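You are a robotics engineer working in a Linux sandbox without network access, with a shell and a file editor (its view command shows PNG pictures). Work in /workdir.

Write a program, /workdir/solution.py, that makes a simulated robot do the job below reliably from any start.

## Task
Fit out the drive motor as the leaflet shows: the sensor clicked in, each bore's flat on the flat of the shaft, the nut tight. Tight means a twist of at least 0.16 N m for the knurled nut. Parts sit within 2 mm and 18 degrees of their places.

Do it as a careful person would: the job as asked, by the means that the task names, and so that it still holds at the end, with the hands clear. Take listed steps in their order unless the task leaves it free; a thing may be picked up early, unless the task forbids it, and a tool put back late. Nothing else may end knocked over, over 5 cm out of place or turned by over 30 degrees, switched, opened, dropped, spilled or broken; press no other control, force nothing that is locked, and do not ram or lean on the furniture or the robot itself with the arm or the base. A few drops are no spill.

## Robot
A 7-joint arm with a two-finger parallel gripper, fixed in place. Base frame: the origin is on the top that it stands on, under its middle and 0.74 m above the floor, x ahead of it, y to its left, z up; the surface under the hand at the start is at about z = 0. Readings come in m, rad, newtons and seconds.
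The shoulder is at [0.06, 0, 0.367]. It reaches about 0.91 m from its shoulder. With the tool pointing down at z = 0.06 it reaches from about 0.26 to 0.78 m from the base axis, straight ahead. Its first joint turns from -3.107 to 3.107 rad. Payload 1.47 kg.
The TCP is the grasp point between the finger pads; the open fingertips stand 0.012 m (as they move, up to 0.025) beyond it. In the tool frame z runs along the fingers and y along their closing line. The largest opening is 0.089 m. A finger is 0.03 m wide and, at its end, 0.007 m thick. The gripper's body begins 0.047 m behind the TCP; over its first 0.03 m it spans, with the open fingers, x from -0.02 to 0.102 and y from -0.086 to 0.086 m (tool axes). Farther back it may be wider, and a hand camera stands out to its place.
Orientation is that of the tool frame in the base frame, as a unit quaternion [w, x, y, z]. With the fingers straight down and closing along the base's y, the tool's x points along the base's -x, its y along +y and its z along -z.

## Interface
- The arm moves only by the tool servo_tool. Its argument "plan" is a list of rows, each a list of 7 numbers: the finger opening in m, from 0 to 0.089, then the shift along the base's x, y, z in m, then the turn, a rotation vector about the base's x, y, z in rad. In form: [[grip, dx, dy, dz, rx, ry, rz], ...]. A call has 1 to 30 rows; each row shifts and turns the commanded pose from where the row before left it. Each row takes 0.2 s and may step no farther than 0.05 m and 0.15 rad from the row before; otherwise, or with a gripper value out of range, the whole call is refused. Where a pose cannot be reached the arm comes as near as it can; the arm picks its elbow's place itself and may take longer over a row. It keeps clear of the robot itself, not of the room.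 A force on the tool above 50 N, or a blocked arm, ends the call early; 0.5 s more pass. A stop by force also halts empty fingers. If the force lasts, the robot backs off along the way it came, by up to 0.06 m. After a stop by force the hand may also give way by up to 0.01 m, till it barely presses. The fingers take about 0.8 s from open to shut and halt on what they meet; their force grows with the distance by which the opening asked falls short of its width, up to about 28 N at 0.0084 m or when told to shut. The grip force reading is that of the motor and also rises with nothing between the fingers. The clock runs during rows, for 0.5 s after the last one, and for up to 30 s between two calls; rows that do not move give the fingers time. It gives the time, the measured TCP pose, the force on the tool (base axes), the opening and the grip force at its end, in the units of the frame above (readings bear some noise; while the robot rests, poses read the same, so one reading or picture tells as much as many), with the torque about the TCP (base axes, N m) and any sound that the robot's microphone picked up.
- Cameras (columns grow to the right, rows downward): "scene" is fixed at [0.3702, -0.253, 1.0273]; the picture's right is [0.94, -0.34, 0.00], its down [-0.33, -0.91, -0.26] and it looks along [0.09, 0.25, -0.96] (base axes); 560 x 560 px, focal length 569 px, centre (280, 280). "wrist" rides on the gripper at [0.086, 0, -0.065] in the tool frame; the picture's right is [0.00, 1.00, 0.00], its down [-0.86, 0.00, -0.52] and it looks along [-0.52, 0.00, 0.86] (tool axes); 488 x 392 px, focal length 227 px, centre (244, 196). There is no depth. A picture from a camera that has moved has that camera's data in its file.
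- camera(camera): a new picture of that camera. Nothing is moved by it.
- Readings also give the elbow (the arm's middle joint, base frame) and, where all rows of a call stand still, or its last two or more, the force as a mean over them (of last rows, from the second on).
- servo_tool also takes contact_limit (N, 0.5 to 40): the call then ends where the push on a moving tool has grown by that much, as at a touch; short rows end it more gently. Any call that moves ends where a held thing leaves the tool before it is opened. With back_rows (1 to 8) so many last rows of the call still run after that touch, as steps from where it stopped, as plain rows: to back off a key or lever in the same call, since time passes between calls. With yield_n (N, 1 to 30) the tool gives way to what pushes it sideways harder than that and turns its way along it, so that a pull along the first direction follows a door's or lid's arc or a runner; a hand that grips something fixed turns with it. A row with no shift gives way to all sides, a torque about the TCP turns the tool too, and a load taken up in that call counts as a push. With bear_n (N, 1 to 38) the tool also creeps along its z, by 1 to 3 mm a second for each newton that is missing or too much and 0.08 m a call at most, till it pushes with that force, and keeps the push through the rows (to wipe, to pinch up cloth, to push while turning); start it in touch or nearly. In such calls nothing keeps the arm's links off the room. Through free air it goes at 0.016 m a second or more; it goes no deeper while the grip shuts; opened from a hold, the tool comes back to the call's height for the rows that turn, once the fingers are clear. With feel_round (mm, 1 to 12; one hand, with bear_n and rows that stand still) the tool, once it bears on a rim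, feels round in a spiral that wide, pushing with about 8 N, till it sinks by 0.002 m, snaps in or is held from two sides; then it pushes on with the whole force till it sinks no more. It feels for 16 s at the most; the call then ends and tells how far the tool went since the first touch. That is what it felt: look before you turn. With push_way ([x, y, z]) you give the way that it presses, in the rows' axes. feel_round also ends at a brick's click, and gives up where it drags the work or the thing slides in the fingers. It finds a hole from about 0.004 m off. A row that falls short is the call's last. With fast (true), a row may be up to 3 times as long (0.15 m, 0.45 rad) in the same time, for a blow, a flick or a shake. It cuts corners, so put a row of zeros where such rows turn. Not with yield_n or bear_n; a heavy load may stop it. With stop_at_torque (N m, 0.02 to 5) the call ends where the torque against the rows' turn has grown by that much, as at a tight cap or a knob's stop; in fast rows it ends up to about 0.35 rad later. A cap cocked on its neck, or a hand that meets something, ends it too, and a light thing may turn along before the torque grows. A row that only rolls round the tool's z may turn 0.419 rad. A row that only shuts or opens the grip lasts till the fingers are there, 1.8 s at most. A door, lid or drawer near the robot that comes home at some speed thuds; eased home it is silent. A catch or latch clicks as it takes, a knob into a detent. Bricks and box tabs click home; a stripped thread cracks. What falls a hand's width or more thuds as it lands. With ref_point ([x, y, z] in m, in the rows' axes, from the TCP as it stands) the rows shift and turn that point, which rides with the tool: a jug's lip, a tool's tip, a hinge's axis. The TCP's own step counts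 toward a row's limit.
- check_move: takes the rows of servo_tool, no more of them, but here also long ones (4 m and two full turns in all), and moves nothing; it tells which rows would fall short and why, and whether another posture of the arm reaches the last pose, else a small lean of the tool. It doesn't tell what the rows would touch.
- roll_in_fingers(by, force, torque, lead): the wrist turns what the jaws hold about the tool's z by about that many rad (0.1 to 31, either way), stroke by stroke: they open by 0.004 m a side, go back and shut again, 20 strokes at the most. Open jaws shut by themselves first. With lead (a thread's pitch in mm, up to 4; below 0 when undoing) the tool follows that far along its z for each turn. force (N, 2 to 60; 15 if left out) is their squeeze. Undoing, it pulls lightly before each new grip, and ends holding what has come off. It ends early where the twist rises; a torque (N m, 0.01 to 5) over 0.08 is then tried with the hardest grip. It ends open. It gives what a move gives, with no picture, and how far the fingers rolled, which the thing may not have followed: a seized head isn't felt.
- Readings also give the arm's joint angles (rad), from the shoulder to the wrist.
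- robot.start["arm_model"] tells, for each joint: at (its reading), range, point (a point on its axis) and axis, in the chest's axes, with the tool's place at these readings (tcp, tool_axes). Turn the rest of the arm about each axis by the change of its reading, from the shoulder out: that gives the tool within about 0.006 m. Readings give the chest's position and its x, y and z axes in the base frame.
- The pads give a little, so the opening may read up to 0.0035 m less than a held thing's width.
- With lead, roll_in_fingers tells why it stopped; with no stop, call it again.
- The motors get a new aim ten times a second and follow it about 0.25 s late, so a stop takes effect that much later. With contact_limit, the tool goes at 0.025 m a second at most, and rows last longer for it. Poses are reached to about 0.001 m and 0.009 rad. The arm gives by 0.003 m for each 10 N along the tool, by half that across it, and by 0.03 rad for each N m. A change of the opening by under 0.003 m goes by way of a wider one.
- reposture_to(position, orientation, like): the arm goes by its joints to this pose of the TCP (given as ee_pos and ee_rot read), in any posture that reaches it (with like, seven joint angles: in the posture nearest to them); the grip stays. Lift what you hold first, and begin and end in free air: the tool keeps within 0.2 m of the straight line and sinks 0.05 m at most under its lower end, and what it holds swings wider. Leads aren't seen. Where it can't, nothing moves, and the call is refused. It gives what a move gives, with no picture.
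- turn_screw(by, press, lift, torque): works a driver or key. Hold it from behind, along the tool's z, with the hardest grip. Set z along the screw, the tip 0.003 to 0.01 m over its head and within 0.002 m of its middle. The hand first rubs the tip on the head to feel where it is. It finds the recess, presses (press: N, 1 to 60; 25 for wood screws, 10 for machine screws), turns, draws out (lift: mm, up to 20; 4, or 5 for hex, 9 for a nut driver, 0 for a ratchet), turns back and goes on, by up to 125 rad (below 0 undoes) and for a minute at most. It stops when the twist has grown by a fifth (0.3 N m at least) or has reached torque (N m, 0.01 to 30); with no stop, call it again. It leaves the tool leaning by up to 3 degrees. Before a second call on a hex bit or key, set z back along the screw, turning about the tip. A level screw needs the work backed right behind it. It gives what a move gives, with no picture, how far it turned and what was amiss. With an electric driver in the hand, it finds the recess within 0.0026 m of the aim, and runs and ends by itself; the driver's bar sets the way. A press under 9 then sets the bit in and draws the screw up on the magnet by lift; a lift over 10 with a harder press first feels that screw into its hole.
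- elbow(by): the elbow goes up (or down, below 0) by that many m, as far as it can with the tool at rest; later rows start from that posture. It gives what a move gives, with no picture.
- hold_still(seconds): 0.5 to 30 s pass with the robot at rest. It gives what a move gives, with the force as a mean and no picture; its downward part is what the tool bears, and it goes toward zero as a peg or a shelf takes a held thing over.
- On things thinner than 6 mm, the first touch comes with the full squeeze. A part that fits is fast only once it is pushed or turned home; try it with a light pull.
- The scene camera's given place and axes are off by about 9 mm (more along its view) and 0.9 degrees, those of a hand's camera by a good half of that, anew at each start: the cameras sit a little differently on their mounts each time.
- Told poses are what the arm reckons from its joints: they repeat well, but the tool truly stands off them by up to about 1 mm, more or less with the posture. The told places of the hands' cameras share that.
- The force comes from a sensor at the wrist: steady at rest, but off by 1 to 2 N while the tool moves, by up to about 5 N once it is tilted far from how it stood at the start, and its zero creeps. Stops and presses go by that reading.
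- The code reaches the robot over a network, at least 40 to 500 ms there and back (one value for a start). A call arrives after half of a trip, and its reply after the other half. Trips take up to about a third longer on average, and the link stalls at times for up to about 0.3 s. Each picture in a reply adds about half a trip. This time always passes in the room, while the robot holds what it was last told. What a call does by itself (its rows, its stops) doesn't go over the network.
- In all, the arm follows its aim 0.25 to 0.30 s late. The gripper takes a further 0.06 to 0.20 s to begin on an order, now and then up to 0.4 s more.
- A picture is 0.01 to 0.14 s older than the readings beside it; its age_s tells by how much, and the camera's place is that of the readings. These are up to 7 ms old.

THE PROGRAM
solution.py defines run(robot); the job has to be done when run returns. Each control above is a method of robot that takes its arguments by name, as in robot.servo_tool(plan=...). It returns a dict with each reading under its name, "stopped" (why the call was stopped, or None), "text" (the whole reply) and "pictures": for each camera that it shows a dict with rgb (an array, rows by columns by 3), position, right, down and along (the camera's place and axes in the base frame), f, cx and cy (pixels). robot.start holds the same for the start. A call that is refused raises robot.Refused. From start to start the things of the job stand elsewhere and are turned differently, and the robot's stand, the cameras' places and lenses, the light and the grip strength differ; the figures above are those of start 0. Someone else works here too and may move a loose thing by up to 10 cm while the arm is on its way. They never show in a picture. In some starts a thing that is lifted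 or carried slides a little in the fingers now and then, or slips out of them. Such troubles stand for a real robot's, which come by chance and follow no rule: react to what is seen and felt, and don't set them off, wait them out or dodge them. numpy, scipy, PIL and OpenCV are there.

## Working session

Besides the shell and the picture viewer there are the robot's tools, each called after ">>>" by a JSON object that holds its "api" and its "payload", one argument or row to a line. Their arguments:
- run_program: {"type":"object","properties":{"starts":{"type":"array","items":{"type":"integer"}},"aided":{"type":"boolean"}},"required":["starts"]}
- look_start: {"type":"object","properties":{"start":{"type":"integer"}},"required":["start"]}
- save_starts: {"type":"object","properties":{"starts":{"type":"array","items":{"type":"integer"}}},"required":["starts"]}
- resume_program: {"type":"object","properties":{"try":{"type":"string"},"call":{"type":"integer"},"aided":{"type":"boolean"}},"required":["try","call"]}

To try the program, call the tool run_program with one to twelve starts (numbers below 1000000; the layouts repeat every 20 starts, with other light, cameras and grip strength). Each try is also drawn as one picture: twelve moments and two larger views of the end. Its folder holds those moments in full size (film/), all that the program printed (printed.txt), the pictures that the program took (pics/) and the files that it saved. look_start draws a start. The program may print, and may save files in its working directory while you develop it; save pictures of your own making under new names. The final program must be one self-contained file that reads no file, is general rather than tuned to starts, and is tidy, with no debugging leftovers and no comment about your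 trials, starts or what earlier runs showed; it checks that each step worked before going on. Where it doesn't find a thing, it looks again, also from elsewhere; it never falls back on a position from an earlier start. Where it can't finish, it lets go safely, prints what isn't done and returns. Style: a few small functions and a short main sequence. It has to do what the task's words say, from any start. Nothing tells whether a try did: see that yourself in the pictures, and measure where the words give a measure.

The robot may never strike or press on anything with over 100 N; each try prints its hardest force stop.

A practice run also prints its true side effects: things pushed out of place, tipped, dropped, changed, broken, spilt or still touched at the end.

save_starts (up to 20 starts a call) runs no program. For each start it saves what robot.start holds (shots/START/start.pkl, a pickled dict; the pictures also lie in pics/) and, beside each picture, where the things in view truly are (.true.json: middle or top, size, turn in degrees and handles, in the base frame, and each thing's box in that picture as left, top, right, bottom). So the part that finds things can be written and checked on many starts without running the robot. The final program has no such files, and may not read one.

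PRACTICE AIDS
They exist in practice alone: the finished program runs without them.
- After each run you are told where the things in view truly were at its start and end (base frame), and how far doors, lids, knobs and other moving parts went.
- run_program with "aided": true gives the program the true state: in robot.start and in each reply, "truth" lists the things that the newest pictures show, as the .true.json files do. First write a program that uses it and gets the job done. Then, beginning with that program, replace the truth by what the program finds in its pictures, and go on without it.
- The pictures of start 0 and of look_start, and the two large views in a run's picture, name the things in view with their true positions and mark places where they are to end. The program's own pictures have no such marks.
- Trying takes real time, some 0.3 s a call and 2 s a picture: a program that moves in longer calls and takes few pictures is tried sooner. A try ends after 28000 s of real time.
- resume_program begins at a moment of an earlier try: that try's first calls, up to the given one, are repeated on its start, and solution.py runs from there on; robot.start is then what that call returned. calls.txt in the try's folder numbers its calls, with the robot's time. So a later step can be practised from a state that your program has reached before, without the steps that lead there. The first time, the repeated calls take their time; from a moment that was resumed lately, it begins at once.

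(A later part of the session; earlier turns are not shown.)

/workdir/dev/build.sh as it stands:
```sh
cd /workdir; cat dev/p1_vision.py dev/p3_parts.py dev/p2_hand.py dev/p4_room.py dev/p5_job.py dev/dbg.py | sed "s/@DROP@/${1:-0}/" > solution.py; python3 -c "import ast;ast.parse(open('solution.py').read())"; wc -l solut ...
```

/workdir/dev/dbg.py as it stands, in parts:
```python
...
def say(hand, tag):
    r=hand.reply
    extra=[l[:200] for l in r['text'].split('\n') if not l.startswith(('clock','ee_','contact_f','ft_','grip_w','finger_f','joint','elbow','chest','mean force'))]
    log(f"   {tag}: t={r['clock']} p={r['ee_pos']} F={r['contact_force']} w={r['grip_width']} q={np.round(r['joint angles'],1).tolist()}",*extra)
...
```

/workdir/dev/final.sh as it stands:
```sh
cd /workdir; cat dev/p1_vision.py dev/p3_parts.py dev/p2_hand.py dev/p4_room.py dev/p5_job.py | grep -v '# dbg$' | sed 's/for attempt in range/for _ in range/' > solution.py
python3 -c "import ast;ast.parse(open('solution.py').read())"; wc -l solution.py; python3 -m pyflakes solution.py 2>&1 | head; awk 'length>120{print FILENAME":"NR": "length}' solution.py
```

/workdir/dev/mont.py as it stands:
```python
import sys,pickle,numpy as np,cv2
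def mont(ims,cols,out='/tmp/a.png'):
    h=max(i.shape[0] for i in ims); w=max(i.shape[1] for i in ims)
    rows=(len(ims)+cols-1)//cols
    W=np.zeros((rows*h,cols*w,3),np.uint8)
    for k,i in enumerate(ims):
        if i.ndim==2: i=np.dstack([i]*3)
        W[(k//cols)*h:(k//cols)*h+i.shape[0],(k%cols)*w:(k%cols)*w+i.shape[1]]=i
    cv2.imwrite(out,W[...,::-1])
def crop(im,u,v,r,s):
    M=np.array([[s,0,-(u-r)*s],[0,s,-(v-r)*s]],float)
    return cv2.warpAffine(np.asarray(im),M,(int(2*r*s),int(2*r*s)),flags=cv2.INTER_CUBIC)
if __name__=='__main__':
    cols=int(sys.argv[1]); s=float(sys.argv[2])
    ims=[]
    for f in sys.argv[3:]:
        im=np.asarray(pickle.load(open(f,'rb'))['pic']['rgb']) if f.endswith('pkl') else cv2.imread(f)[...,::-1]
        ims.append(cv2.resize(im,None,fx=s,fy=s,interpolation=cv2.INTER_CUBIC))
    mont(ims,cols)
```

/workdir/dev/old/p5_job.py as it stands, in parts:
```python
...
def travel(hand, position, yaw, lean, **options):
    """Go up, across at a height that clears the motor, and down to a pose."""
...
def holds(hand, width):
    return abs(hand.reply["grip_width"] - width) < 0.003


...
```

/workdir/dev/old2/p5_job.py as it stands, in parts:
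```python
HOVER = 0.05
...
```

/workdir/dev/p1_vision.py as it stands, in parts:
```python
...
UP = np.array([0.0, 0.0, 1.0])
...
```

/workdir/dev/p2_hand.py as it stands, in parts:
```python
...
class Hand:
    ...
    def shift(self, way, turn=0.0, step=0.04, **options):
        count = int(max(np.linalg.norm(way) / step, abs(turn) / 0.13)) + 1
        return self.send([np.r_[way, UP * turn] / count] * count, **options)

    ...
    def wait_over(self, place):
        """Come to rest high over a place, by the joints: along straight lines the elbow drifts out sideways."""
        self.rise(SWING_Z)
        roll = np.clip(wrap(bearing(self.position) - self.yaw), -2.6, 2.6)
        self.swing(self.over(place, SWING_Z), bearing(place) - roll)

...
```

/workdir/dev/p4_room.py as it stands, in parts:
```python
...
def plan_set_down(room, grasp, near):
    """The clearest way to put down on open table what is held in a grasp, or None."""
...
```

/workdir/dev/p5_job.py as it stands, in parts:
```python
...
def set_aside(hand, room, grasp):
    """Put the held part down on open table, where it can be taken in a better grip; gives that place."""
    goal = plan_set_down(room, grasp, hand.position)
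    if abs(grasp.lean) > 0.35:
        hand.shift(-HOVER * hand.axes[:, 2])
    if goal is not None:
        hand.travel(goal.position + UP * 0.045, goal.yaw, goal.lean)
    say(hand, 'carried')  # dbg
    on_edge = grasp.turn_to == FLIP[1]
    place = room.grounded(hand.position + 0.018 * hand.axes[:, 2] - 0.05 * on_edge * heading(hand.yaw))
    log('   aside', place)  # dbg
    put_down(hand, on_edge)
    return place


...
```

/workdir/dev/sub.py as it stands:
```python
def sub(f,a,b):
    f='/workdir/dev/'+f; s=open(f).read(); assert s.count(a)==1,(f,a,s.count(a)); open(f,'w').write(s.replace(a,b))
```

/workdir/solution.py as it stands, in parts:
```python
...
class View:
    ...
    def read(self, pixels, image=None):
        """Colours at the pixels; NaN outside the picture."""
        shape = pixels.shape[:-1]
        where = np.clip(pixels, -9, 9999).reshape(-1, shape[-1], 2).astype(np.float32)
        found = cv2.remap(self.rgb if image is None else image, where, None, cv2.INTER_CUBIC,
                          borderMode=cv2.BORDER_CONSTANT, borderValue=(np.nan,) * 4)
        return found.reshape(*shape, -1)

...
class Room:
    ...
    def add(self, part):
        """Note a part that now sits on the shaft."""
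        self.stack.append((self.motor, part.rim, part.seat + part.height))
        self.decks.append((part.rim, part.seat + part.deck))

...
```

```bash
cd /workdir; ls runs/049_start145 runs/048_start171; cut -c1-200 runs/049_start145/printed.txt | head -70
```

```text
runs/048_start171:
calls.txt
d_001_scene_find_motor.pkl
d_002_wrist_find_motor.pkl
d_003_wrist_find_motor.pkl
d_004_wrist_find_motor.pkl
d_005_wrist_find_motor.pkl
d_006_wrist_find_motor.pkl
d_007_wrist_find_motor.pkl
d_008_wrist_survey.pkl
d_009_wrist_survey.pkl
d_010_wrist_survey.pkl
d_011_wrist_survey.pkl
d_012_wrist_survey.pkl
d_013_wrist_survey.pkl
d_014_wrist_locate.pkl
d_015_wrist_init.pkl
d_016_wrist_carry.pkl
d_017_wrist_fit_on.pkl
d_018_wrist_see_on_motor.pkl
d_019_wrist_locate.pkl
d_020_wrist_locate.pkl
d_021_wrist_put_down.pkl
d_022_wrist_put_down.pkl
d_023_wrist_locate.pkl
d_024_wrist_locate.pkl
d_025_wrist_put_down.pkl
d_026_wrist_put_down.pkl
d_027_wrist_locate.pkl
d_028_wrist_init.pkl
d_029_wrist_carry.pkl
d_030_wrist_fit_on.pkl
d_031_wrist_see_on_motor.pkl
d_032_wrist_locate.pkl
d_033_wrist_locate.pkl
d_034_wrist_put_down.pkl
d_035_wrist_put_down.pkl
d_036_wrist_locate.pkl
d_037_wrist_locate.pkl
d_038_wrist_put_down.pkl
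d_039_wrist_put_down.pkl
d_040_wrist_locate.pkl
d_041_wrist_locate.pkl
d_042_wrist_init.pkl
d_043_wrist_carry.pkl
d_044_wrist_fit_on.pkl
d_045_wrist_see_on_motor.pkl
d_046_wrist_locate.pkl
d_047_wrist_locate.pkl
d_048_wrist_put_down.pkl
d_049_wrist_put_down.pkl
d_050_wrist_locate.pkl
d_051_wrist_survey.pkl
d_052_wrist_survey.pkl
d_053_wrist_survey.pkl
d_054_wrist_survey.pkl
d_055_wrist_survey.pkl
d_056_wrist_survey.pkl
d_057_wrist_locate.pkl
d_058_wrist_init.pkl
d_059_wrist_carry.pkl
d_060_wrist_fit_on.pkl
d_061_wrist_see_on_motor.pkl
film
film.png
log.txt
pics
printed.txt
solution.py
track.txt

runs/049_start145:
calls.txt
d_001_scene_find_motor.pkl
d_002_wrist_find_motor.pkl
d_003_wrist_find_motor.pkl
d_004_wrist_find_motor.pkl
d_005_wrist_find_motor.pkl
d_006_wrist_find_motor.pkl
d_007_wrist_find_motor.pkl
d_008_wrist_survey.pkl
d_009_wrist_survey.pkl
d_010_wrist_survey.pkl
d_011_wrist_survey.pkl
d_012_wrist_survey.pkl
d_013_wrist_survey.pkl
d_014_wrist_locate.pkl
d_015_wrist_locate.pkl
d_016_wrist_put_down.pkl
d_017_wrist_put_down.pkl
d_018_wrist_locate.pkl
d_019_wrist_locate.pkl
d_020_wrist_init.pkl
d_021_wrist_carry.pkl
d_022_wrist_fit_on.pkl
d_023_wrist_see_on_motor.pkl
film
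film.png
log.txt
pics
printed.txt
solution.py
track.txt
kinds xxxx-xxx
Not fitted: speed sensor, shaft spacer, magnet disc, cooling fan, belt pulley, thrust washer, knurled nut
```

```bash
cd /workdir; grep -n -i "meet\|short" runs/048_start171/printed.txt runs/048_start171/calls.txt | cut -c1-500 | head
```

```text
(no output)
```

```bash
cd /workdir; cut -c1-220 runs/049_start145/log.txt | head -60; echo; grep -n -i "meet\|reach" runs/048_start171/log.txt | cut -c1-600 | head
```

```text
spot [0.448 0.276 0.   ] 0.6366860866546631
spot2 [0.416 0.284 0.   ] 0.5566987991333008
motor [ 0.4193  0.281   0.     -0.0037] [ 0.0068 -0.0055 -0.0031  0.005   0.001   0.0082] 0.5596026490066225
   guess [0.5577 0.464  0.    ]
iron flywheel 0
   plan (array([0.5577, 0.464 , 0.0405]), array([-0.707,  0.   ,  0.03 ]), True, False, 0.0218)
   #14 seen-true(hand axes) [-1.6  0.6  0. ] yaw -33.0 q 0.73 true in hand [  1.3  -7.1 -90.8] -94.1 tilt 180 askew 
   plan (array([0.5562, 0.4536, 0.0206]), array([ 5.184, -0.55 ,  0.087]), False, True, 0.02)
   #15 seen-true(hand axes) [-1.4 -0.3  0. ] yaw -33.0 q 0.84 true in hand [-31.4  -0.3 -62. ] -71.9 tilt 180 askew 
   plan (array([0.5561, 0.4532, 0.0206]), array([ 5.184, -0.55 ,  0.087]), False, True, 0.02)
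   gripped: t=926.5 p=[0.5557, 0.4534, 0.0202] F=[0.3, -1.1, -0.2] w=0.087 q=[0.6, 1.2, 0.0, 1.2, 0.7, 0.8, 1.2]
   plan (array([0.5906, 0.0839, 0.0247]), array([0.573, 1.1  , 0.087]), False, True, 0.0173)
   carried: t=942.8 p=[0.5906, 0.0845, 0.0698] F=[0.3, -1.0, -6.2] w=0.087 q=[0.2, 0.7, -0.2, 2.3, 2.5, 1.0, -2.9]
   aside [0.5621 0.0661 0.    ]
   set down: t=945.3 p=[0.5907, 0.0847, 0.0487] F=[0.5, -0.9, -4.8] w=0.087 q=[0.2, 0.7, -0.2, 2.3, 2.5, 1.1, -2.9] stopped in row 8: the force on the tool changed by as much as was asked; the commanded pose now lies on 
iron flywheel 1
   plan (array([0.5621, 0.0661, 0.0405]), array([0.661, 0.   , 0.03 ]), True, False, 0.0703)
   #18 seen-true(hand axes) [9.4 0.2 0. ] yaw 37.0 q 0.31 true in hand [-37.4   2.4 -90.5] -108.9 tilt 0  
   plan (array([0.5383, 0.0509, 0.0405]), array([0.661, 0.   , 0.03 ]), True, False, 0.066)
   #19 seen-true(hand axes) [-0.1  2.2 -0. ] yaw -2.0 q 0.91 true in hand [ -9.4  -0.4 -90.4] -108.8 tilt 0  
   plan (array([0.5296, 0.0467, 0.0405]), array([0.661, 0.   , 0.03 ]), True, False, 0.0602)
   gripped: t=977.5 p=[0.5293, 0.0467, 0.042] F=[1.1, -2.2, 0.4] w=0.0294 q=[0.1, 0.6, -0.0, 2.2, 0.0, 0.4, -0.6]
   #20 seen-true(hand axes) [ 0.   1.9 -0. ] yaw -2.0 q 0.77 true in hand [  0.1  -1.  -42. ] -108.8 tilt 0  
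   carried: t=985.4 p=[0.4203, 0.2811, 0.2563] F=[0.4, -1.1, -6.1] w=0.0294 q=[0.4, 0.0, 0.3, 2.2, -0.0, 0.9, -1.3]
   #21 seen-true(hand axes) [1.6 0.5 0.1] yaw -2.2 q -1 true in hand [ -0.3  -0.6 -42.3] -108.6 tilt 0  
   #21 seen-true(hand axes) [ 1.6  0.5 -0. ] yaw -2.2 q 0.76 true in hand [ -0.3  -0.6 -42.3] -108.6 tilt 0  
   off goal [ 0.6154  1.2389 -1.0122] 0.015127857991919206
   down 0.1733: t=992.5 p=[0.4195, 0.28, 0.1731] F=[1.2, -1.0, -6.0] w=0.0294 q=[0.4, 0.2, 0.3, 2.3, -0.1, 0.7, -1.2]
   released: t=996.7 p=[0.4194, 0.2799, 0.173] F=[0.6, -1.0, -0.4] w=0.0435 q=[0.4, 0.2, 0.3, 2.3, -0.1, 0.7, -1.2]
   #23 seen-true(hand axes) [1.1 0.2 0.1] yaw -2.2 q 0.74 true in hand [  -0.1   -0.9 -103.9] -108.8 tilt 0  

101:   carried: t=416.4 p=[-0.1353, 0.394, 0.3246] F=[0.1, 0.1, -6.1] w=0.0296 q=[3.0, -0.1, -0.8, 2.2, -0.3, 1.1, 1.7] out of reach, approached as far as the arm can: row 3 (row 3: the arm would meet the robot's body; short by 0.0 m and 0.105 rad)
103:   set down: t=418.3 p=[-0.1347, 0.3941, 0.3087] F=[-0.1, 0.0, -5.9] w=0.0296 q=[3.0, -0.1, -0.9, 2.2, -0.3, 1.1, 1.7] out of reach, approached as far as the arm can: row 5 (row 5: the arm would meet the robot's body; short by 0.004 m and 0.0 rad)
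106:   travel failed: t=426.4 p=[-0.1748, 0.3686, 0.3462] F=[-0.3, -0.4, 0.0] w=0.0436 q=[3.0, -0.2, -0.8, 2.1, -0.1, 1.2, 1.6] out of reach, approached as far as the arm can: row 1 (row 1: the arm would meet the robot's body; short by 0.016 m and 0.0 rad)
```

```bash
cd /workdir; sed -n 88,118p runs/048_start171/log.txt | cut -c1-260; cat dev/dbg.py | head -120
```

```text
   off goal [-0.435   0.0224  0.1895] 0.07463952618205377
   down 0.1487: t=367.4 p=[0.1689, 0.4955, 0.1489] F=[-0.3, -0.6, 2.7] w=0.0231 q=[0.2, 1.7, 1.7, 2.0, -1.6, 1.7, 1.9]
   released: t=371.1 p=[0.1689, 0.4953, 0.1481] F=[-0.2, 0.0, 0.0] w=0.0376 q=[0.2, 1.7, 1.7, 2.0, -1.6, 1.7, 1.9]
   #45 seen-true(hand axes) [0.4 1.4 1.7] yaw -0.9 q 0.72 true in hand [   1.3   -0.1 -123.6] 28.2 tilt 0  
   guess [0.1594 0.2695 0.    ]
iron flywheel 0
   plan (array([0.1618, 0.2699, 0.0419]), array([ 0.177, -0.1  ,  0.03 ]), True, False, 0.0133)
   #46 seen-true(hand axes) [-0.1  0.8  0. ] yaw -1.0 q 0.66 true in hand [ -6.5   1.6 -91.7] 64.5 tilt 0 askew 
   plan (array([0.1654, 0.2738, 0.0447]), array([ 0.177, -0.55 ,  0.03 ]), False, True, 0.0243)
   #47 seen-true(hand axes) [-0.1  0.5  0. ] yaw 1.0 q 0.73 true in hand [-31.9  -0.9 -87.3] 64.8 tilt 0 askew 
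   plan (array([0.1655, 0.2735, 0.0447]), array([ 0.177, -0.55 ,  0.03 ]), False, True, 0.024)
   gripped: t=402.8 p=[0.1655, 0.2733, 0.0447] F=[-1.3, -1.5, 0.6] w=0.0296 q=[1.1, 0.4, -0.1, 2.5, 0.7, 0.8, 0.2]
   plan (array([-0.1346,  0.3938,  0.0247]), array([0.58, 1.1 , 0.03]), False, True, 0.0287)
   carried: t=416.4 p=[-0.1353, 0.394, 0.3246] F=[0.1, 0.1, -6.1] w=0.0296 q=[3.0, -0.1, -0.8, 2.2, -0.3, 1.1, 1.7] out of reach, approached as far as the arm can: row 3 (row 3: the arm would meet the robot's body; short by 0.0 m and 0.105 rad)
   aside [-0.1746  0.3683  0.    ]
   set down: t=418.3 p=[-0.1347, 0.3941, 0.3087] F=[-0.1, 0.0, -5.9] w=0.0296 q=[3.0, -0.1, -0.9, 2.2, -0.3, 1.1, 1.7] out of reach, approached as far as the arm can: row 5 (row 5: the arm would meet the robot's body; short by 0.004 m and 0.0 rad)
iron flywheel 1
   plan (array([-0.1746,  0.3683,  0.0405]), array([0.669, 0.   , 0.03 ]), True, False, 0.0647)
   travel failed: t=426.4 p=[-0.1748, 0.3686, 0.3462] F=[-0.3, -0.4, 0.0] w=0.0436 q=[3.0, -0.2, -0.8, 2.1, -0.1, 1.2, 1.6] out of reach, approached as far as the arm can: row 1 (row 1: the arm would meet the robot's body; short by 0.016 m and 0.0 rad)
   plan (array([-0.1746,  0.3683,  0.0405]), array([1.192, 0.   , 0.03 ]), True, False, 0.0711)
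   #50 seen-true(hand axes) [-34.6  29.7  -0. ] yaw 73.0 q 0.09 true in hand [ 52.5 -31.6 -90.4] 40.8 tilt 0  
   note ([-0.126, 0.405, 0.012], 0, 56) [array([-0.1359,  0.401 ,  0.    ])]
   guess [-0.128  0.404  0.   ]
   plan (array([-0.128 ,  0.404 ,  0.0405]), array([0.514, 0.   , 0.03 ]), True, False, 0.0635)
   #57 seen-true(hand axes) [0.1 0.9 0. ] yaw 0.0 q 0.68 true in hand [  2.2  -0.4 -89.9] 79.5 tilt 0  
   plan (array([-0.1264,  0.4058,  0.0405]), array([0.514, 0.   , 0.03 ]), True, False, 0.0635)
   gripped: t=487.6 p=[-0.1259, 0.4052, 0.0405] F=[0.3, -1.2, 0.6] w=0.03 q=[1.3, 0.7, 0.6, 2.2, -0.9, 0.5, 2.1]
   #58 seen-true(hand axes) [-0.6  1.4  0. ] yaw -0.0 q 0.52 true in hand [ -0.2  -0.1 -40.5] 79.6 tilt 0  
   carried: t=493.6 p=[0.1688, 0.4948, 0.2551] F=[-0.3, 0.0, -6.0] w=0.03 q=[0.5, 0.3, 0.9, 2.0, -0.3, 1.0, 2.2]
   #59 seen-true(hand axes) [-1.   0.4  0.8] yaw 0.0 q -1 true in hand [ -1.3   0.5 -41.1] 79.6 tilt 1  
   #59 seen-true(hand axes) [-1.   0.4  0.9] yaw 0.0 q 0.42 true in hand [ -1.3   0.5 -41.1] 79.6 tilt 1  


import pickle, sys, os
np.set_printoptions(precision=4, suppress=True, linewidth=200)
_LOG=open("log.txt","w")
def log(*a): print(*a,file=_LOG,flush=True)
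_N=[0]
def _look(self, camera="wrist"):
    r=self.robot.camera(camera=camera); picture=r["pictures"][camera]; _N[0]+=1
    self.truth={t['name']:t for t in r.get('truth',[]) if 'tilt' in t}
    self.seen=getattr(self,'seen',{}); self.seen.update({k:(t['centre'],t['tilt'],_N[0]) for k,t in self.truth.items()})
    tag=sys._getframe(1).f_code.co_name.strip('<>_')
    if tag=='look_round': tag=sys._getframe(2).f_code.co_name
    pickle.dump(dict(pic=picture,mount=self.mount,truth=self.truth,tag=tag,read={k:v for k,v in self.reply.items() if k not in('pictures','text','truth')},yaw=self.yaw,lean=self.lean,part=getattr(self,'part',None)),open(f'd_{_N[0]:03d}_{camera}_{tag}.pkl','wb'))
    return View(picture, self.mount if camera == "wrist" else np.zeros(6))
Hand.look=_look
def compare(hand, part, pose, quality):
    t=hand.truth.get(part.name)
    if t:
        c=np.array([*t['centre'][:2],t['foot_top_z'][0]]); R=rot(UP*hand.yaw)
        log(f'   #{_N[0]} seen-true(hand axes)',((pose[:3]-c)@R*1000).round(1),'yaw',round(float(np.degrees(wrap(pose[3]-np.radians(t['yaw'])))),1),'q',round(quality,2),'true in hand',((c-hand.position)@R*1000).round(1),round(float(np.degrees(wrap(np.radians(t['yaw'])-hand.yaw))),1),'tilt',t['tilt'],'askew'*bool(part.turn),'LEANS%d'%np.degrees(part.tilt)*bool(part.tilt))
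    else: log(f'   #{_N[0]} seen',pose,'q',round(quality,2),'askew'*bool(part.turn))
def say(hand, tag):
    r=hand.reply
    extra=[l[:200] for l in r['text'].split('\n') if not l.startswith(('clock','ee_','contact_f','ft_','grip_w','finger_f','joint','elbow','chest','mean force'))]
    log(f"   {tag}: t={r['clock']} p={r['ee_pos']} F={r['contact_force']} w={r['grip_width']} q={np.round(r['joint angles'],1).tolist()}",*extra)
MODE='@DROP@'
_done={}
def meddle(hand, room, part, grasp):
    """Practice only: put the part somewhere awkward once."""
    k=PARTS.index(part)
    if MODE=='0' or _done.get(k): return False
    rng=np.random.default_rng(int(hand.reply['clock']*10)); kind=KINDS[0][k]
    if kind=='t' and grasp.turn_to: _done[k]=1
    if kind in '-t' or not grasp.direct: return False
    _done[k]=1
    h=hand.position[2]-(0.012 if part is WASHER else 0); a=rng.uniform(-np.pi,np.pi); lean=grasp.lean; b=bearing(room.motor)
    def drop(place,z,yaw,lean=lean):
        hand.travel(np.r_[place[:2],z],yaw,lean); hand.opening=hand.width+0.012; hand.send([],rest=3); hand.shift(-0.04*hand.axes[:,2]); hand.rise(0.3)
        log('   note PUT',kind,np.round(place[:2],3))
    if kind=='p':
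        a=b+rng.uniform(-2.3,2.3); r=rng.uniform(0.045+part.rim,0.075+part.rim*0.7)
        far=room.motor[:3]+heading(np.array(a))*(r+0.008); drop(far,h+0.028,a,-0.4)
    elif kind=='f':
        a=room.motor[3]+rng.choice([-1.7,1.7,3.14]); drop(room.motor[:3]+heading(np.array(a))*0.027,0.225 if k>4 else 0.155+0.0,a if abs(wrap(a-b))<2.7 else a+0.9,0.0 if k>4 else -0.4)
    elif kind=='s':
        p=np.array([rng.uniform(0.118,0.14),rng.uniform(-0.11,0.15),0]); yaw=bearing(p)+np.sign(-p[1])*-2.6
        g=plan_grasp(room,part,np.r_[p,0],yaw,0.004)
        if g is None: log('   note no put'); return False
        z=tool_axes(g.yaw,g.lean)[:,2]; hand.travel(g.position-0.05*z+UP*0.012,g.yaw,g.lean); hand.shift(0.05*z); hand.opening=hand.width+0.012; hand.send([],rest=3); hand.shift(-0.06*z); log('   note PUT s',p[:2].round(3))
    elif kind=='l':
        a=b+rng.uniform(-2.3,2.3); t=rng.uniform(0.35,0.6); out=heading(np.array(a)); ln=lean-t; z=tool_axes(a,ln)[:,2]
        foot=room.motor[:3]+out*(0.046+part.rim*np.cos(t))+UP*(part.rim*np.sin(t)+0.014); p=foot-h*z
        hand.travel(p-0.06*z,a,ln); hand.shift(0.06*z,step=0.01,contact_limit=5); hand.shift(-0.012*out,step=0.004,contact_limit=2); hand.shift(-0.02*UP,step=0.004,contact_limit=2)
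        hand.opening=hand.width+0.012; hand.send([],rest=3); hand.shift(-0.05*z); hand.look(); log('   note PUT l',hand.truth.get(part.name,{}).get('tilt')); hand.rise(0.3)
    elif kind=='d':
        a=b+rng.uniform(-2.5,2.5); r=rng.uniform(0.0,0.11); drop(room.motor[:3]+heading(np.array(a))*r,h+CARRY_Z,b+rng.uniform(-1,1))
    hand.opening=0.0; hand.width=0.05
    hand.send([],rest=3)
    return True
KINDS=['']
if MODE!='0':
    def fit_out(hand,left):
        room=Room(find_motor(hand)); room.survey(hand)
        modes=MODE.split('_'); n=int(open('/tmp/mode_count').read()) if os.path.exists('/tmp/mode_count') else int(hand.reply['clock']*10)
        KINDS[0]=modes[n%len(modes)]; print('kinds',KINDS[0])
        for part in list(left):
            if KINDS[0][PARTS.index(part)]!='x' and mount_part(hand,room,part): left.remove(part)
    def tighten(hand):
        hand.note(hand.robot.roll_in_fingers(by=3, lead=1.25, torque=0.25)); print('nut taken'); raise SystemExit
    _recognise=recognise
    def recognise(view,part,guess):
        shape,pose,q=_recognise(view,part,guess); k=PARTS.index(part)
        return shape._replace(turn=FLIP if part in WHEELS else QUARTER_TURN) if KINDS[0][k]=='t' and not _done.get(k) else shape,pose,q
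_note=Hand.note
_TR=open('track.txt','w')
def _n(self,reply):
    r=_note(self,reply); print(reply['clock'],*reply['ee_pos'],*reply['elbow'],*reply['joint angles'],file=_TR,flush=True)
    if 'leant on' in reply['text'] or 'blocked' in str(reply.get('stopped')): log('   note ARM HIT',reply['ee_pos'],reply['elbow'])
    return r
Hand.note=_n
```

```bash
cd /workdir/dev; python3 - <<'E'
from sub import sub
sub('p5_job.py','''    goal = plan_set_down(room, grasp, hand.position)
    if abs(grasp.lean) > 0.35:
        hand.shift(-HOVER * hand.axes[:, 2])
    if goal is not None:
        hand.travel(goal.position + UP * 0.045, goal.yaw, goal.lean)
''','''    if abs(grasp.lean) > 0.35:
        hand.shift(-HOVER * hand.axes[:, 2])
    for _ in range(4):
        goal = plan_set_down(room, grasp, hand.position)
        if goal is None or hand.travel(goal.position + UP * 0.045, goal.yaw, goal.lean) or not hand.holds():
            break
        say(hand, 'travel failed')  # dbg
        room.blocked.append(goal)
        hand.wait_over(room.motor)
''')
E
cd /workdir; rm -f /tmp/mode_count; sh dev/build.sh xxxxtxxx; grep -n "" runs/048_start171/calls.txt | sed -n 1,3p | cut -c1-200; awk '$0 ~ /3[6-9][0-9]\./' runs/048_start171/calls.txt | cut -c1-110 | head -30
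```

```text
1155 solution.py
1:1 1.1 s servo_tool
2:2 1.4 s camera
3:3 1.8 s camera
189 360.0 s camera
190 361.2 s servo_tool
191 367.4 s servo_tool
192 367.7 s camera
193 369.3 s servo_tool
194 371.1 s servo_tool
195 372.6 s servo_tool
196 372.9 s camera
197 374.7 s servo_tool
198 379.1 s reposture_to
199 380.4 s servo_tool
200 381.9 s servo_tool
201 383.1 s servo_tool
202 385.2 s servo_tool
203 385.5 s camera
204 387.7 s servo_tool
205 388.9 s servo_tool
206 389.9 s servo_tool
207 390.9 s servo_tool
208 392.9 s servo_tool
209 394.1 s servo_tool
210 396.4 s servo_tool
211 396.7 s camera
212 398.2 s servo_tool
```

>>> {"api": "run_program", "payload": {
  "starts": [171],
  "aided": true
}}

```text
start 171: the program ran to its end; ended at 488 s after 242 calls; force stops 0; side effects: none; picture: runs/050_start171/film.png
truly, at the start (base frame, m): shaft spacer middle [0.321, 0.445, 0.005], turned -150.0 degrees; magnet disc middle [0.305, 0.653, 0.007], turned 120.0 degrees; cooling fan middle [0.384, 0.372, 0.01], turned 117.0 degrees; iron flywheel middle [0.16, 0.272, 0.012], turned 75.0 degrees; belt pulley middle [0.025, 0.395, 0.01], turned 19.0 degrees; thrust washer middle [0.361, 0.615, 0.014], turned 45.0 degrees; speed sensor middle [0.255, 0.445, 0.012], turned 81.0 degrees; knurled nut middle [0.023, 0.516, 0.007], turned -178.0 degrees; motor leaflet middle [-0.05, 0.703, 0.133], turned 38.0 degrees
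truly, at the end (base frame, m): shaft spacer middle [0.321, 0.445, 0.005], turned -150.0 degrees; magnet disc middle [0.305, 0.653, 0.007], turned 120.0 degrees; cooling fan middle [0.387, 0.357, 0.01], turned 122.0 degrees; iron flywheel middle [0.17, 0.495, 0.104], turned 46.0 degrees; belt pulley middle [0.025, 0.395, 0.01], turned 19.0 degrees; thrust washer middle [0.361, 0.615, 0.014], turned 45.0 degrees; speed sensor middle [0.255, 0.445, 0.012], turned 81.0 degrees; knurled nut middle [0.023, 0.516, 0.007], turned -178.0 degrees; motor leaflet middle [-0.05, 0.703, 0.133], turned 38.0 degrees
kinds xxxxtxxx
Not fitted: speed sensor, shaft spacer, magnet disc, cooling fan, iron flywheel, belt pulley, thrust washer, knurled nut
```

```bash
cd /workdir; python3 dev/events.py runs/050_* | sed 's/\[array[^|]*\])\]//g'; grep -v "^   #" runs/050_start171/log.txt | cut -c1-200 | head -50
```

```text
050_start171 flywheel0 askew0 TRAVEL FAILED@0.326 aside | flywheel1 q0.06 ([-0.097, 0.427, 0.012], 0, 24)  q0.19 | flywheel2 q0.03 ([0.17, 0.495, 0.104], 2, 39) [] askew2 NO GRIP@0.028 comb comb ([0.17, 0.495, 0.104], 2, 59) [] askew2 NO GRIP@0.028 comb comb
spot [0.164 0.5   0.   ] 0.5947015881538391
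spot2 [0.172 0.496 0.   ] 0.5693050622940063
motor [0.1689 0.4959 0.     0.7914] [-0.0051 -0.0034  0.0008 -0.002  -0.0003  0.0053] 0.8236272878535774
   guess [0.1622 0.2717 0.    ] [0.3809 0.3751 0.    ]
iron flywheel 0
   plan (array([0.1641, 0.2733, 0.0419]), array([ 0.708, -0.1  ,  0.03 ]), True, False, 0.0148)
   plan (array([0.1643, 0.2761, 0.0447]), array([ 0.708, -0.55 ,  0.03 ]), False, True, 0.0319)
   plan (array([0.1639, 0.276 , 0.0447]), array([ 0.708, -0.55 ,  0.03 ]), False, True, 0.0318)
   gripped: t=78.0 p=[0.1641, 0.2757, 0.0449] F=[-0.6, -1.3, 0.8] w=0.0296 q=[1.2, 0.5, -0.1, 2.4, 0.4, 0.8, 0.1]
   plan (array([-0.1347,  0.3937,  0.0247]), array([0.58, 1.1 , 0.03]), False, True, 0.0247)
   travel failed: t=91.6 p=[-0.1351, 0.3937, 0.3261] F=[-0.2, 0.2, -6.0] w=0.0293 q=[2.9, -0.2, -0.8, 2.2, -0.3, 1.1, 1.7] out of reach, approached as far as the arm can: row 2 (row 2: the arm would m
   plan (array([-0.1331,  0.4327,  0.0247]), array([0.145, 1.1  , 0.03 ]), False, True, 0.0154)
   carried: t=106.7 p=[-0.1322, 0.4324, 0.0685] F=[0.8, -0.4, -4.8] w=0.0293 q=[1.9, 1.1, 0.6, 1.5, -1.2, 1.8, 2.9]
   aside [-0.1658  0.4275  0.    ]
   set down: t=108.9 p=[-0.132, 0.4324, 0.0515] F=[0.4, 0.1, 1.8] w=0.0133 q=[1.9, 1.2, 0.6, 1.5, -1.2, 1.8, 2.9] stopped in row 7: the force on the tool changed by as much as was asked; the commanded
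iron flywheel 1
   plan (array([-0.1658,  0.4275,  0.0405]), array([-0.02,  0.  ,  0.03]), True, False, 0.0381)
   note ([-0.097, 0.427, 0.012], 0, 24) [array([-0.1061,  0.4259,  0.    ])]
   guess [-0.0986  0.4265  0.    ] [0.3822 0.3759 0.    ]
   plan (array([-0.0986,  0.4265,  0.0405]), array([0.44, 0.  , 0.03]), True, False, 0.0539)
   plan (array([-0.0976,  0.4277,  0.0405]), array([0.44, 0.  , 0.03]), True, False, 0.0541)
   gripped: t=168.8 p=[-0.0973, 0.4275, 0.0397] F=[0.4, -1.4, 1.6] w=0.0293 q=[1.9, 0.6, -0.0, 2.3, -0.0, 0.3, 1.5]
   carried: t=174.8 p=[0.1687, 0.497, 0.2539] F=[-0.1, 0.1, -5.9] w=0.0293 q=[1.6, 0.2, -0.2, 2.0, 0.1, 0.9, 0.1]
   off goal [-0.6385  0.8339 -0.9559] -0.44450230566159776
   down 0.1709: t=181.5 p=[0.1696, 0.4959, 0.1685] F=[-0.2, -0.1, -6.1] w=0.0293 q=[1.5, 0.4, -0.2, 2.1, 0.1, 0.7, 0.0]
   released: t=186.0 p=[0.1695, 0.496, 0.1686] F=[-0.3, 0.1, 0.0] w=0.0439 q=[1.5, 0.4, -0.2, 2.1, 0.1, 0.7, 0.0]
iron flywheel 2
   plan (array([-0.0976,  0.4277,  0.0405]), array([1.117, 0.   , 0.03 ]), True, False, 0.0415)
   note ([0.17, 0.495, 0.104], 2, 39) []
   guess [0.381  0.3767 0.    ]
   plan (array([0.381 , 0.3767, 0.0405]), array([-0.616,  0.   ,  0.03 ]), True, False, 0.0614)
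   plan (array([0.386 , 0.3718, 0.0405]), array([1.217, 0.   , 0.03 ]), True, False, 0.0415)
   plan (array([0.3854, 0.3817, 0.0206]), array([ 1.479, -0.55 ,  0.087]), False, True, 0.0202)
   plan (array([0.3852, 0.3828, 0.0405]), array([1.479, 0.   , 0.03 ]), True, False, 0.0415)
   plan (array([0.3847, 0.3824, 0.0206]), array([ 1.479, -0.55 ,  0.087]), False, True, 0.0195)
   plan (array([0.3857, 0.389 , 0.0206]), array([ 1.479, -0.55 ,  0.087]), False, True, 0.0129)
   no grip: t=317.1 p=[0.3872, 0.3938, 0.0276] F=[-0.3, 1.7, 12.9] w=0.0501 q=[1.4, 1.1, -0.5, 1.5, 0.2, 1.2, -0.6]
   comb [0.1689 0.4959] 0.54
   comb [-0.0976  0.4277] 0.54
   note ([0.17, 0.495, 0.104], 2, 59) []
   guess [0.3816 0.367  0.    ]
   plan (array([0.3816, 0.367 , 0.0405]), array([-0.543,  0.   ,  0.03 ]), True, False, 0.0644)
   plan (array([0.3866, 0.364 , 0.0405]), array([1.29, 0.  , 0.03]), True, False, 0.0415)
   plan (array([0.3863, 0.3736, 0.0206]), array([ 1.421, -0.55 ,  0.087]), False, True, 0.0232)
   plan (array([0.3877, 0.3818, 0.0206]), array([ 1.421, -0.55 ,  0.087]), False, True, 0.0152)
   no grip: t=434.2 p=[0.3904, 0.3861, 0.0281] F=[0.1, 1.0, 15.1] w=0.0501 q=[0.9, 1.0, 0.1, 1.5, -0.3, 1.2, -0.3]
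   comb [0.1689 0.4959] 0.54
   comb [-0.0976  0.4277] 0.55
```

```bash
cd /workdir; sh dev/final.sh; grep -n "dbg\|log(\|say(\|compare(\|meddle\|attempt\|truth" solution.py | grep -v "np.log\|def logs\|logs(" ; python3 - <<'E'
import ast,re
src=open('solution.py').read(); t=ast.parse(src)
names=set()
for n in ast.walk(t):
    if isinstance(n,(ast.FunctionDef,ast.ClassDef)): names.add(n.name)
for n in t.body:
    if isinstance(n,ast.Assign):
        for x in ast.walk(n):
            if isinstance(x,ast.Name) and isinstance(x.ctx,ast.Store): names.add(x.id)
    if isinstance(n,(ast.Import,ast.ImportFrom)):
        for a in n.names: names.add(a.asname or a.name)
print([n for n in names if len(re.findall(r'\b'+n+r'\b',src))<2])
print(sorted([(n.end_lineno-n.lineno+1,n.name) for n in ast.walk(t) if isinstance(n,ast.FunctionDef)])[-8:])
E
cp solution.py dev/final_v2.py
```

```text
1042 solution.py
python3.13: No module named pyflakes
[]
[(19, 'clearest'), (20, 'fit_on'), (21, 'pick'), (22, 'mount_part'), (23, 'recognise'), (23, 'snap'), (24, 'locate'), (27, 'fit_motor')]
```

>>> {"api": "run_program", "payload": {
  "starts": [300,301,302,303,304,305,306,307,308,309]
}}

```text
start 300: the program ran to its end; ended at 507 s after 221 calls; force stops 0; side effects: none; picture: runs/051_start300/film.png
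truly, at the start (base frame, m): shaft spacer middle [0.337, 0.231, 0.005], turned 177.0 degrees; magnet disc middle [0.706, -0.255, 0.007], turned 103.0 degrees; cooling fan middle [0.677, -0.149, 0.01], turned 131.0 degrees; iron flywheel middle [0.252, -0.055, 0.012], turned -4.0 degrees; belt pulley middle [0.391, -0.033, 0.01], turned 117.0 degrees; thrust washer middle [0.615, -0.29, 0.014], turned -45.0 degrees; speed sensor middle [0.529, -0.218, 0.012], turned 37.0 degrees; knurled nut middle [0.513, 0.026, 0.007], turned -84.0 degrees
truly, at the end (base frame, m): iron flywheel middle [0.495, -0.099, 0.143], turned -45.0 degrees; belt pulley middle [0.495, -0.099, 0.165], turned -46.0 degrees; knurled nut middle [0.495, -0.099, 0.187], turned -143.0 degrees; motor leaflet middle [0.767, 0.076, 0.133], turned -50.0 degrees
All parts are on and the nut is tight.

start 301: the program ran to its end; ended at 532 s after 195 calls; force stops 0; side effects: none; picture: runs/051_start301/film.png
truly, at the start (base frame, m): shaft spacer middle [0.316, 0.187, 0.005], turned -177.0 degrees; magnet disc middle [0.714, -0.26, 0.007], turned -168.0 degrees; cooling fan middle [0.379, -0.229, 0.01], turned 64.0 degrees; iron flywheel middle [0.333, 0.076, 0.012], turned 16.0 degrees; belt pulley middle [0.588, -0.124, 0.01], turned -98.0 degrees; thrust washer middle [0.58, -0.255, 0.014], turned -45.0 degrees; speed sensor middle [0.548, 0.029, 0.012], turned 37.0 degrees; knurled nut middle [0.653, -0.045, 0.007], turned -41.0 degrees; motor leaflet middle [0.621, 0.209, 0.133], turned -45.0 degrees
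truly, at the end (base frame, m): cooling fan middle [0.46, -0.064, 0.121], turned -46.0 degrees; iron flywheel middle [0.459, -0.063, 0.143], turned -44.0 degrees; belt pulley middle [0.46, -0.064, 0.165], turned -40.0 degrees; knurled nut middle [0.46, -0.064, 0.187], turned -44.0 degrees; motor leaflet middle [0.621, 0.209, 0.133], turned -45.0 degrees
All parts are on and the nut is tight.

start 302: the program ran to its end; ended at 812 s after 425 calls; force stops 0; side effects: none; picture: runs/051_start302/film.png
truly, at the start (base frame, m): shaft spacer middle [0.342, -0.328, 0.005], turned -87.0 degrees; magnet disc middle [0.47, -0.074, 0.007], turned 10.0 degrees; cooling fan middle [0.689, -0.369, 0.01], turned 12.0 degrees; iron flywheel middle [0.27, -0.254, 0.012], turned 20.0 degrees; belt pulley middle [0.258, -0.103, 0.01], turned -17.0 degrees; thrust washer middle [0.509, -0.325, 0.014], turned -45.0 degrees; speed sensor middle [0.362, -0.288, 0.012], turned -151.0 degrees; knurled nut middle [0.211, -0.002, 0.007], turned -31.0 degrees; motor leaflet middle [0.537, 0.069, 0.133], turned -43.0 degrees
truly, at the end (base frame, m): cooling fan middle [0.389, -0.135, 0.121], turned -45.0 degrees; iron flywheel middle [0.389, -0.134, 0.143], turned -47.0 degrees; belt pulley middle [0.389, -0.135, 0.165], turned -44.0 degrees; knurled nut middle [0.389, -0.134, 0.187], turned -55.0 degrees; motor leaflet middle [0.537, 0.069, 0.133], turned -43.0 degrees
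All parts are on and the nut is tight.

start 303: the program ran to its end; ended at 490 s after 215 calls; force stops 0; side effects: none; picture: runs/051_start303/film.png
truly, at the start (base frame, m): shaft spacer middle [0.195, -0.103, 0.005], turned -77.0 degrees; magnet disc middle [0.392, -0.575, 0.007], turned 106.0 degrees; cooling fan middle [0.42, -0.268, 0.01], turned -172.0 degrees; iron flywheel middle [0.145, -0.317, 0.012], turned -103.0 degrees; belt pulley middle [0.388, -0.104, 0.01], turned 124.0 degrees; thrust washer middle [0.23, -0.54, 0.014], turned -90.0 degrees; speed sensor middle [0.309, -0.186, 0.012], turned -60.0 degrees; knurled nut middle [0.212, -0.204, 0.007], turned -69.0 degrees; remote control middle [0.305, 0.385, 0.009], turned -96.0 degrees
truly, at the end (base frame, m): iron flywheel middle [0.28, -0.32, 0.143], turned -87.0 degrees; belt pulley middle [0.28, -0.32, 0.165], turned -90.0 degrees; knurled nut middle [0.28, -0.32, 0.187], turned 1.0 degrees; motor leaflet middle [0.606, -0.402, 0.133], turned -91.0 degrees
All parts are on and the nut is tight.

start 304: the program ran to its end; ended at 673 s after 295 calls; force stops 0; side effects: none; picture: runs/051_start304/film.png
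truly, at the start (base frame, m): shaft spacer middle [0.595, -0.111, 0.005], turned -158.0 degrees; magnet disc middle [0.587, 0.025, 0.007], turned -48.0 degrees; cooling fan middle [0.657, -0.157, 0.01], turned -139.0 degrees; iron flywheel middle [0.23, 0.01, 0.012], turned -24.0 degrees; belt pulley middle [0.255, 0.216, 0.01], turned 160.0 degrees; thrust washer middle [0.58, -0.255, 0.014], turned -45.0 degrees; speed sensor middle [0.575, -0.032, 0.012], turned -58.0 degrees; knurled nut middle [0.384, 0.038, 0.007], turned -90.0 degrees
truly, at the end (base frame, m): iron flywheel middle [0.46, -0.064, 0.143], turned -44.0 degrees; belt pulley middle [0.46, -0.064, 0.165], turned -46.0 degrees; knurled nut middle [0.46, -0.064, 0.187], turned -99.0 degrees; motor leaflet middle [0.643, 0.205, 0.133], turned -42.0 degrees
truly, parts that move: service kit box inner wall turns from 90 (shut) to 0 (open) degrees: -0 at the start, -0 to -0 on the way, -0 at the end
All parts are on and the nut is tight.

start 305: the program ran to its end; ended at 501 s after 209 calls; force stops 0; side effects: none; picture: runs/051_start305/film.png
truly, at the start (base frame, m): shaft spacer middle [0.113, 0.477, 0.005], turned -30.0 degrees; magnet disc middle [0.487, 0.128, 0.007], turned -144.0 degrees; cooling fan middle [0.495, 0.422, 0.01], turned -172.0 degrees; iron flywheel middle [0.154, 0.286, 0.012], turned 24.0 degrees; belt pulley middle [0.255, 0.423, 0.01], turned 74.0 degrees; thrust washer middle [0.64, 0.23, 0.014], turned 0.0 degrees; speed sensor middle [0.522, 0.266, 0.012], turned -102.0 degrees; knurled nut middle [0.404, 0.133, 0.007], turned 101.0 degrees
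truly, at the end (base frame, m): iron flywheel middle [0.42, 0.279, 0.143], turned -1.0 degrees; belt pulley middle [0.42, 0.28, 0.165], turned 0.0 degrees; knurled nut middle [0.42, 0.28, 0.187], turned 118.0 degrees; motor leaflet middle [0.377, 0.597, 0.133], turned 3.0 degrees
All parts are on and the nut is tight.

start 306: the program ran to its end; ended at 508 s after 198 calls; force stops 0; side effects: none; picture: runs/051_start306/film.png
truly, at the start (base frame, m): shaft spacer middle [0.427, 0.08, 0.005], turned -110.0 degrees; magnet disc middle [0.522, -0.363, 0.007], turned -147.0 degrees; cooling fan middle [0.628, -0.209, 0.01], turned -3.0 degrees; iron flywheel middle [0.304, -0.239, 0.012], turned -7.0 degrees; belt pulley middle [0.244, 0.147, 0.01], turned -56.0 degrees; thrust washer middle [0.58, -0.325, 0.014], turned -45.0 degrees; speed sensor middle [0.479, -0.273, 0.012], turned -13.0 degrees; knurled nut middle [0.471, 0.057, 0.007], turned 39.0 degrees; motor leaflet middle [0.585, 0.144, 0.133], turned -41.0 degrees
truly, at the end (base frame, m): iron flywheel middle [0.459, -0.134, 0.143], turned -42.0 degrees; belt pulley middle [0.46, -0.135, 0.165], turned -45.0 degrees; knurled nut middle [0.46, -0.134, 0.187], turned 120.0 degrees; motor leaflet middle [0.585, 0.144, 0.133], turned -41.0 degrees
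All parts are on and the nut is tight.

start 307: the program ran to its end; ended at 591 s after 228 calls; force stops 0; side effects: none; picture: runs/051_start307/film.png
truly, at the start (base frame, m): shaft spacer middle [0.27, 0.331, 0.005], turned -105.0 degrees; magnet disc middle [0.618, 0.291, 0.007], turned -99.0 degrees; cooling fan middle [0.406, 0.469, 0.01], turned 175.0 degrees; iron flywheel middle [0.291, 0.065, 0.012], turned 77.0 degrees; belt pulley middle [0.442, 0.179, 0.01], turned 103.0 degrees; thrust washer middle [0.573, 0.403, 0.014], turned 45.0 degrees; speed sensor middle [0.342, 0.402, 0.012], turned 48.0 degrees; knurled nut middle [0.21, 0.231, 0.007], turned 25.0 degrees; motor leaflet middle [0.154, 0.505, 0.133], turned 46.0 degrees
truly, at the end (base frame, m): cooling fan middle [0.382, 0.282, 0.121], turned 46.0 degrees; iron flywheel middle [0.382, 0.283, 0.143], turned 48.0 degrees; belt pulley middle [0.382, 0.283, 0.165], turned 44.0 degrees; knurled nut middle [0.382, 0.283, 0.187], turned 9.0 degrees; motor leaflet middle [0.154, 0.505, 0.133], turned 46.0 degrees
All parts are on and the nut is tight.

start 308: the program ran to its end; ended at 496 s after 196 calls; force stops 0; side effects: none; picture: runs/051_start308/film.png
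truly, at the start (base frame, m): shaft spacer middle [0.538, 0.098, 0.005], turned 35.0 degrees; magnet disc middle [0.656, -0.373, 0.007], turned -8.0 degrees; cooling fan middle [0.741, -0.139, 0.01], turned 108.0 degrees; iron flywheel middle [0.352, 0.23, 0.012], turned 166.0 degrees; belt pulley middle [0.367, -0.127, 0.01], turned -155.0 degrees; thrust washer middle [0.615, -0.29, 0.014], turned -45.0 degrees; speed sensor middle [0.39, 0.007, 0.012], turned 70.0 degrees; knurled nut middle [0.317, 0.027, 0.007], turned -25.0 degrees
truly, at the end (base frame, m): iron flywheel middle [0.495, -0.099, 0.143], turned -47.0 degrees; belt pulley middle [0.495, -0.099, 0.165], turned -44.0 degrees; knurled nut middle [0.495, -0.099, 0.187], turned -44.0 degrees; motor leaflet middle [0.647, 0.196, 0.133], turned -43.0 degrees
All parts are on and the nut is tight.

start 309: the program ran to its end; ended at 560 s after 233 calls; force stops 0; side effects: none; picture: runs/051_start309/film.png
truly, at the start (base frame, m): shaft spacer middle [0.254, -0.091, 0.005], turned 27.0 degrees; magnet disc middle [0.497, -0.16, 0.007], turned 153.0 degrees; cooling fan middle [0.718, -0.283, 0.01], turned -179.0 degrees; iron flywheel middle [0.42, 0.13, 0.012], turned 136.0 degrees; belt pulley middle [0.274, 0.02, 0.01], turned -154.0 degrees; thrust washer middle [0.544, -0.219, 0.014], turned -45.0 degrees; speed sensor middle [0.326, 0.079, 0.012], turned 121.0 degrees; knurled nut middle [0.319, -0.066, 0.007], turned -160.0 degrees; motor leaflet middle [0.581, 0.274, 0.133], turned -43.0 degrees
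truly, at the end (base frame, m): cooling fan middle [0.424, -0.028, 0.121], turned -49.0 degrees; iron flywheel middle [0.424, -0.028, 0.143], turned -44.0 degrees; belt pulley middle [0.424, -0.028, 0.165], turned -44.0 degrees; knurled nut middle [0.424, -0.028, 0.187], turned -16.0 degrees; motor leaflet middle [0.581, 0.274, 0.133], turned -43.0 degrees
All parts are on and the nut is tight.
```

```bash
cd /workdir; for d in runs/051_*; do echo $d pics $(ls $d/pics/*.png | wc -l) repost $(grep -c reposture $d/calls.txt) roll $(grep -c roll_in $d/calls.txt); done; python3 dev/ends.py runs/051_*; cat dev/ends.py; head -c 600 runs/051_start302/printed.txt
```

```text
runs/051_start300 pics 55 repost 11 roll 3
runs/051_start301 pics 47 repost 10 roll 3
runs/051_start302 pics 80 repost 19 roll 3
runs/051_start303 pics 47 repost 11 roll 3
runs/051_start304 pics 68 repost 15 roll 3
runs/051_start305 pics 49 repost 11 roll 3
runs/051_start306 pics 48 repost 10 roll 3
runs/051_start307 pics 55 repost 12 roll 3
runs/051_start308 pics 48 repost 10 roll 3
runs/051_start309 pics 55 repost 12 roll 3
import sys,glob,cv2,numpy as np
sys.path.insert(0,'/workdir/dev')
from mont import mont
ims=[]
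for run in sys.argv[1:]:
    im=cv2.imread(sorted(glob.glob(run+'/film/*.png'))[-1])[...,::-1].copy()
    im=cv2.resize(im,(400,400),interpolation=cv2.INTER_AREA)
    cv2.putText(im,run.split('start')[-1],(5,22),0,0.8,(255,0,0),2); ims.append(im)
mont(ims,4 if len(ims)!=10 else 5)
All parts are on and the nut is tight.
```

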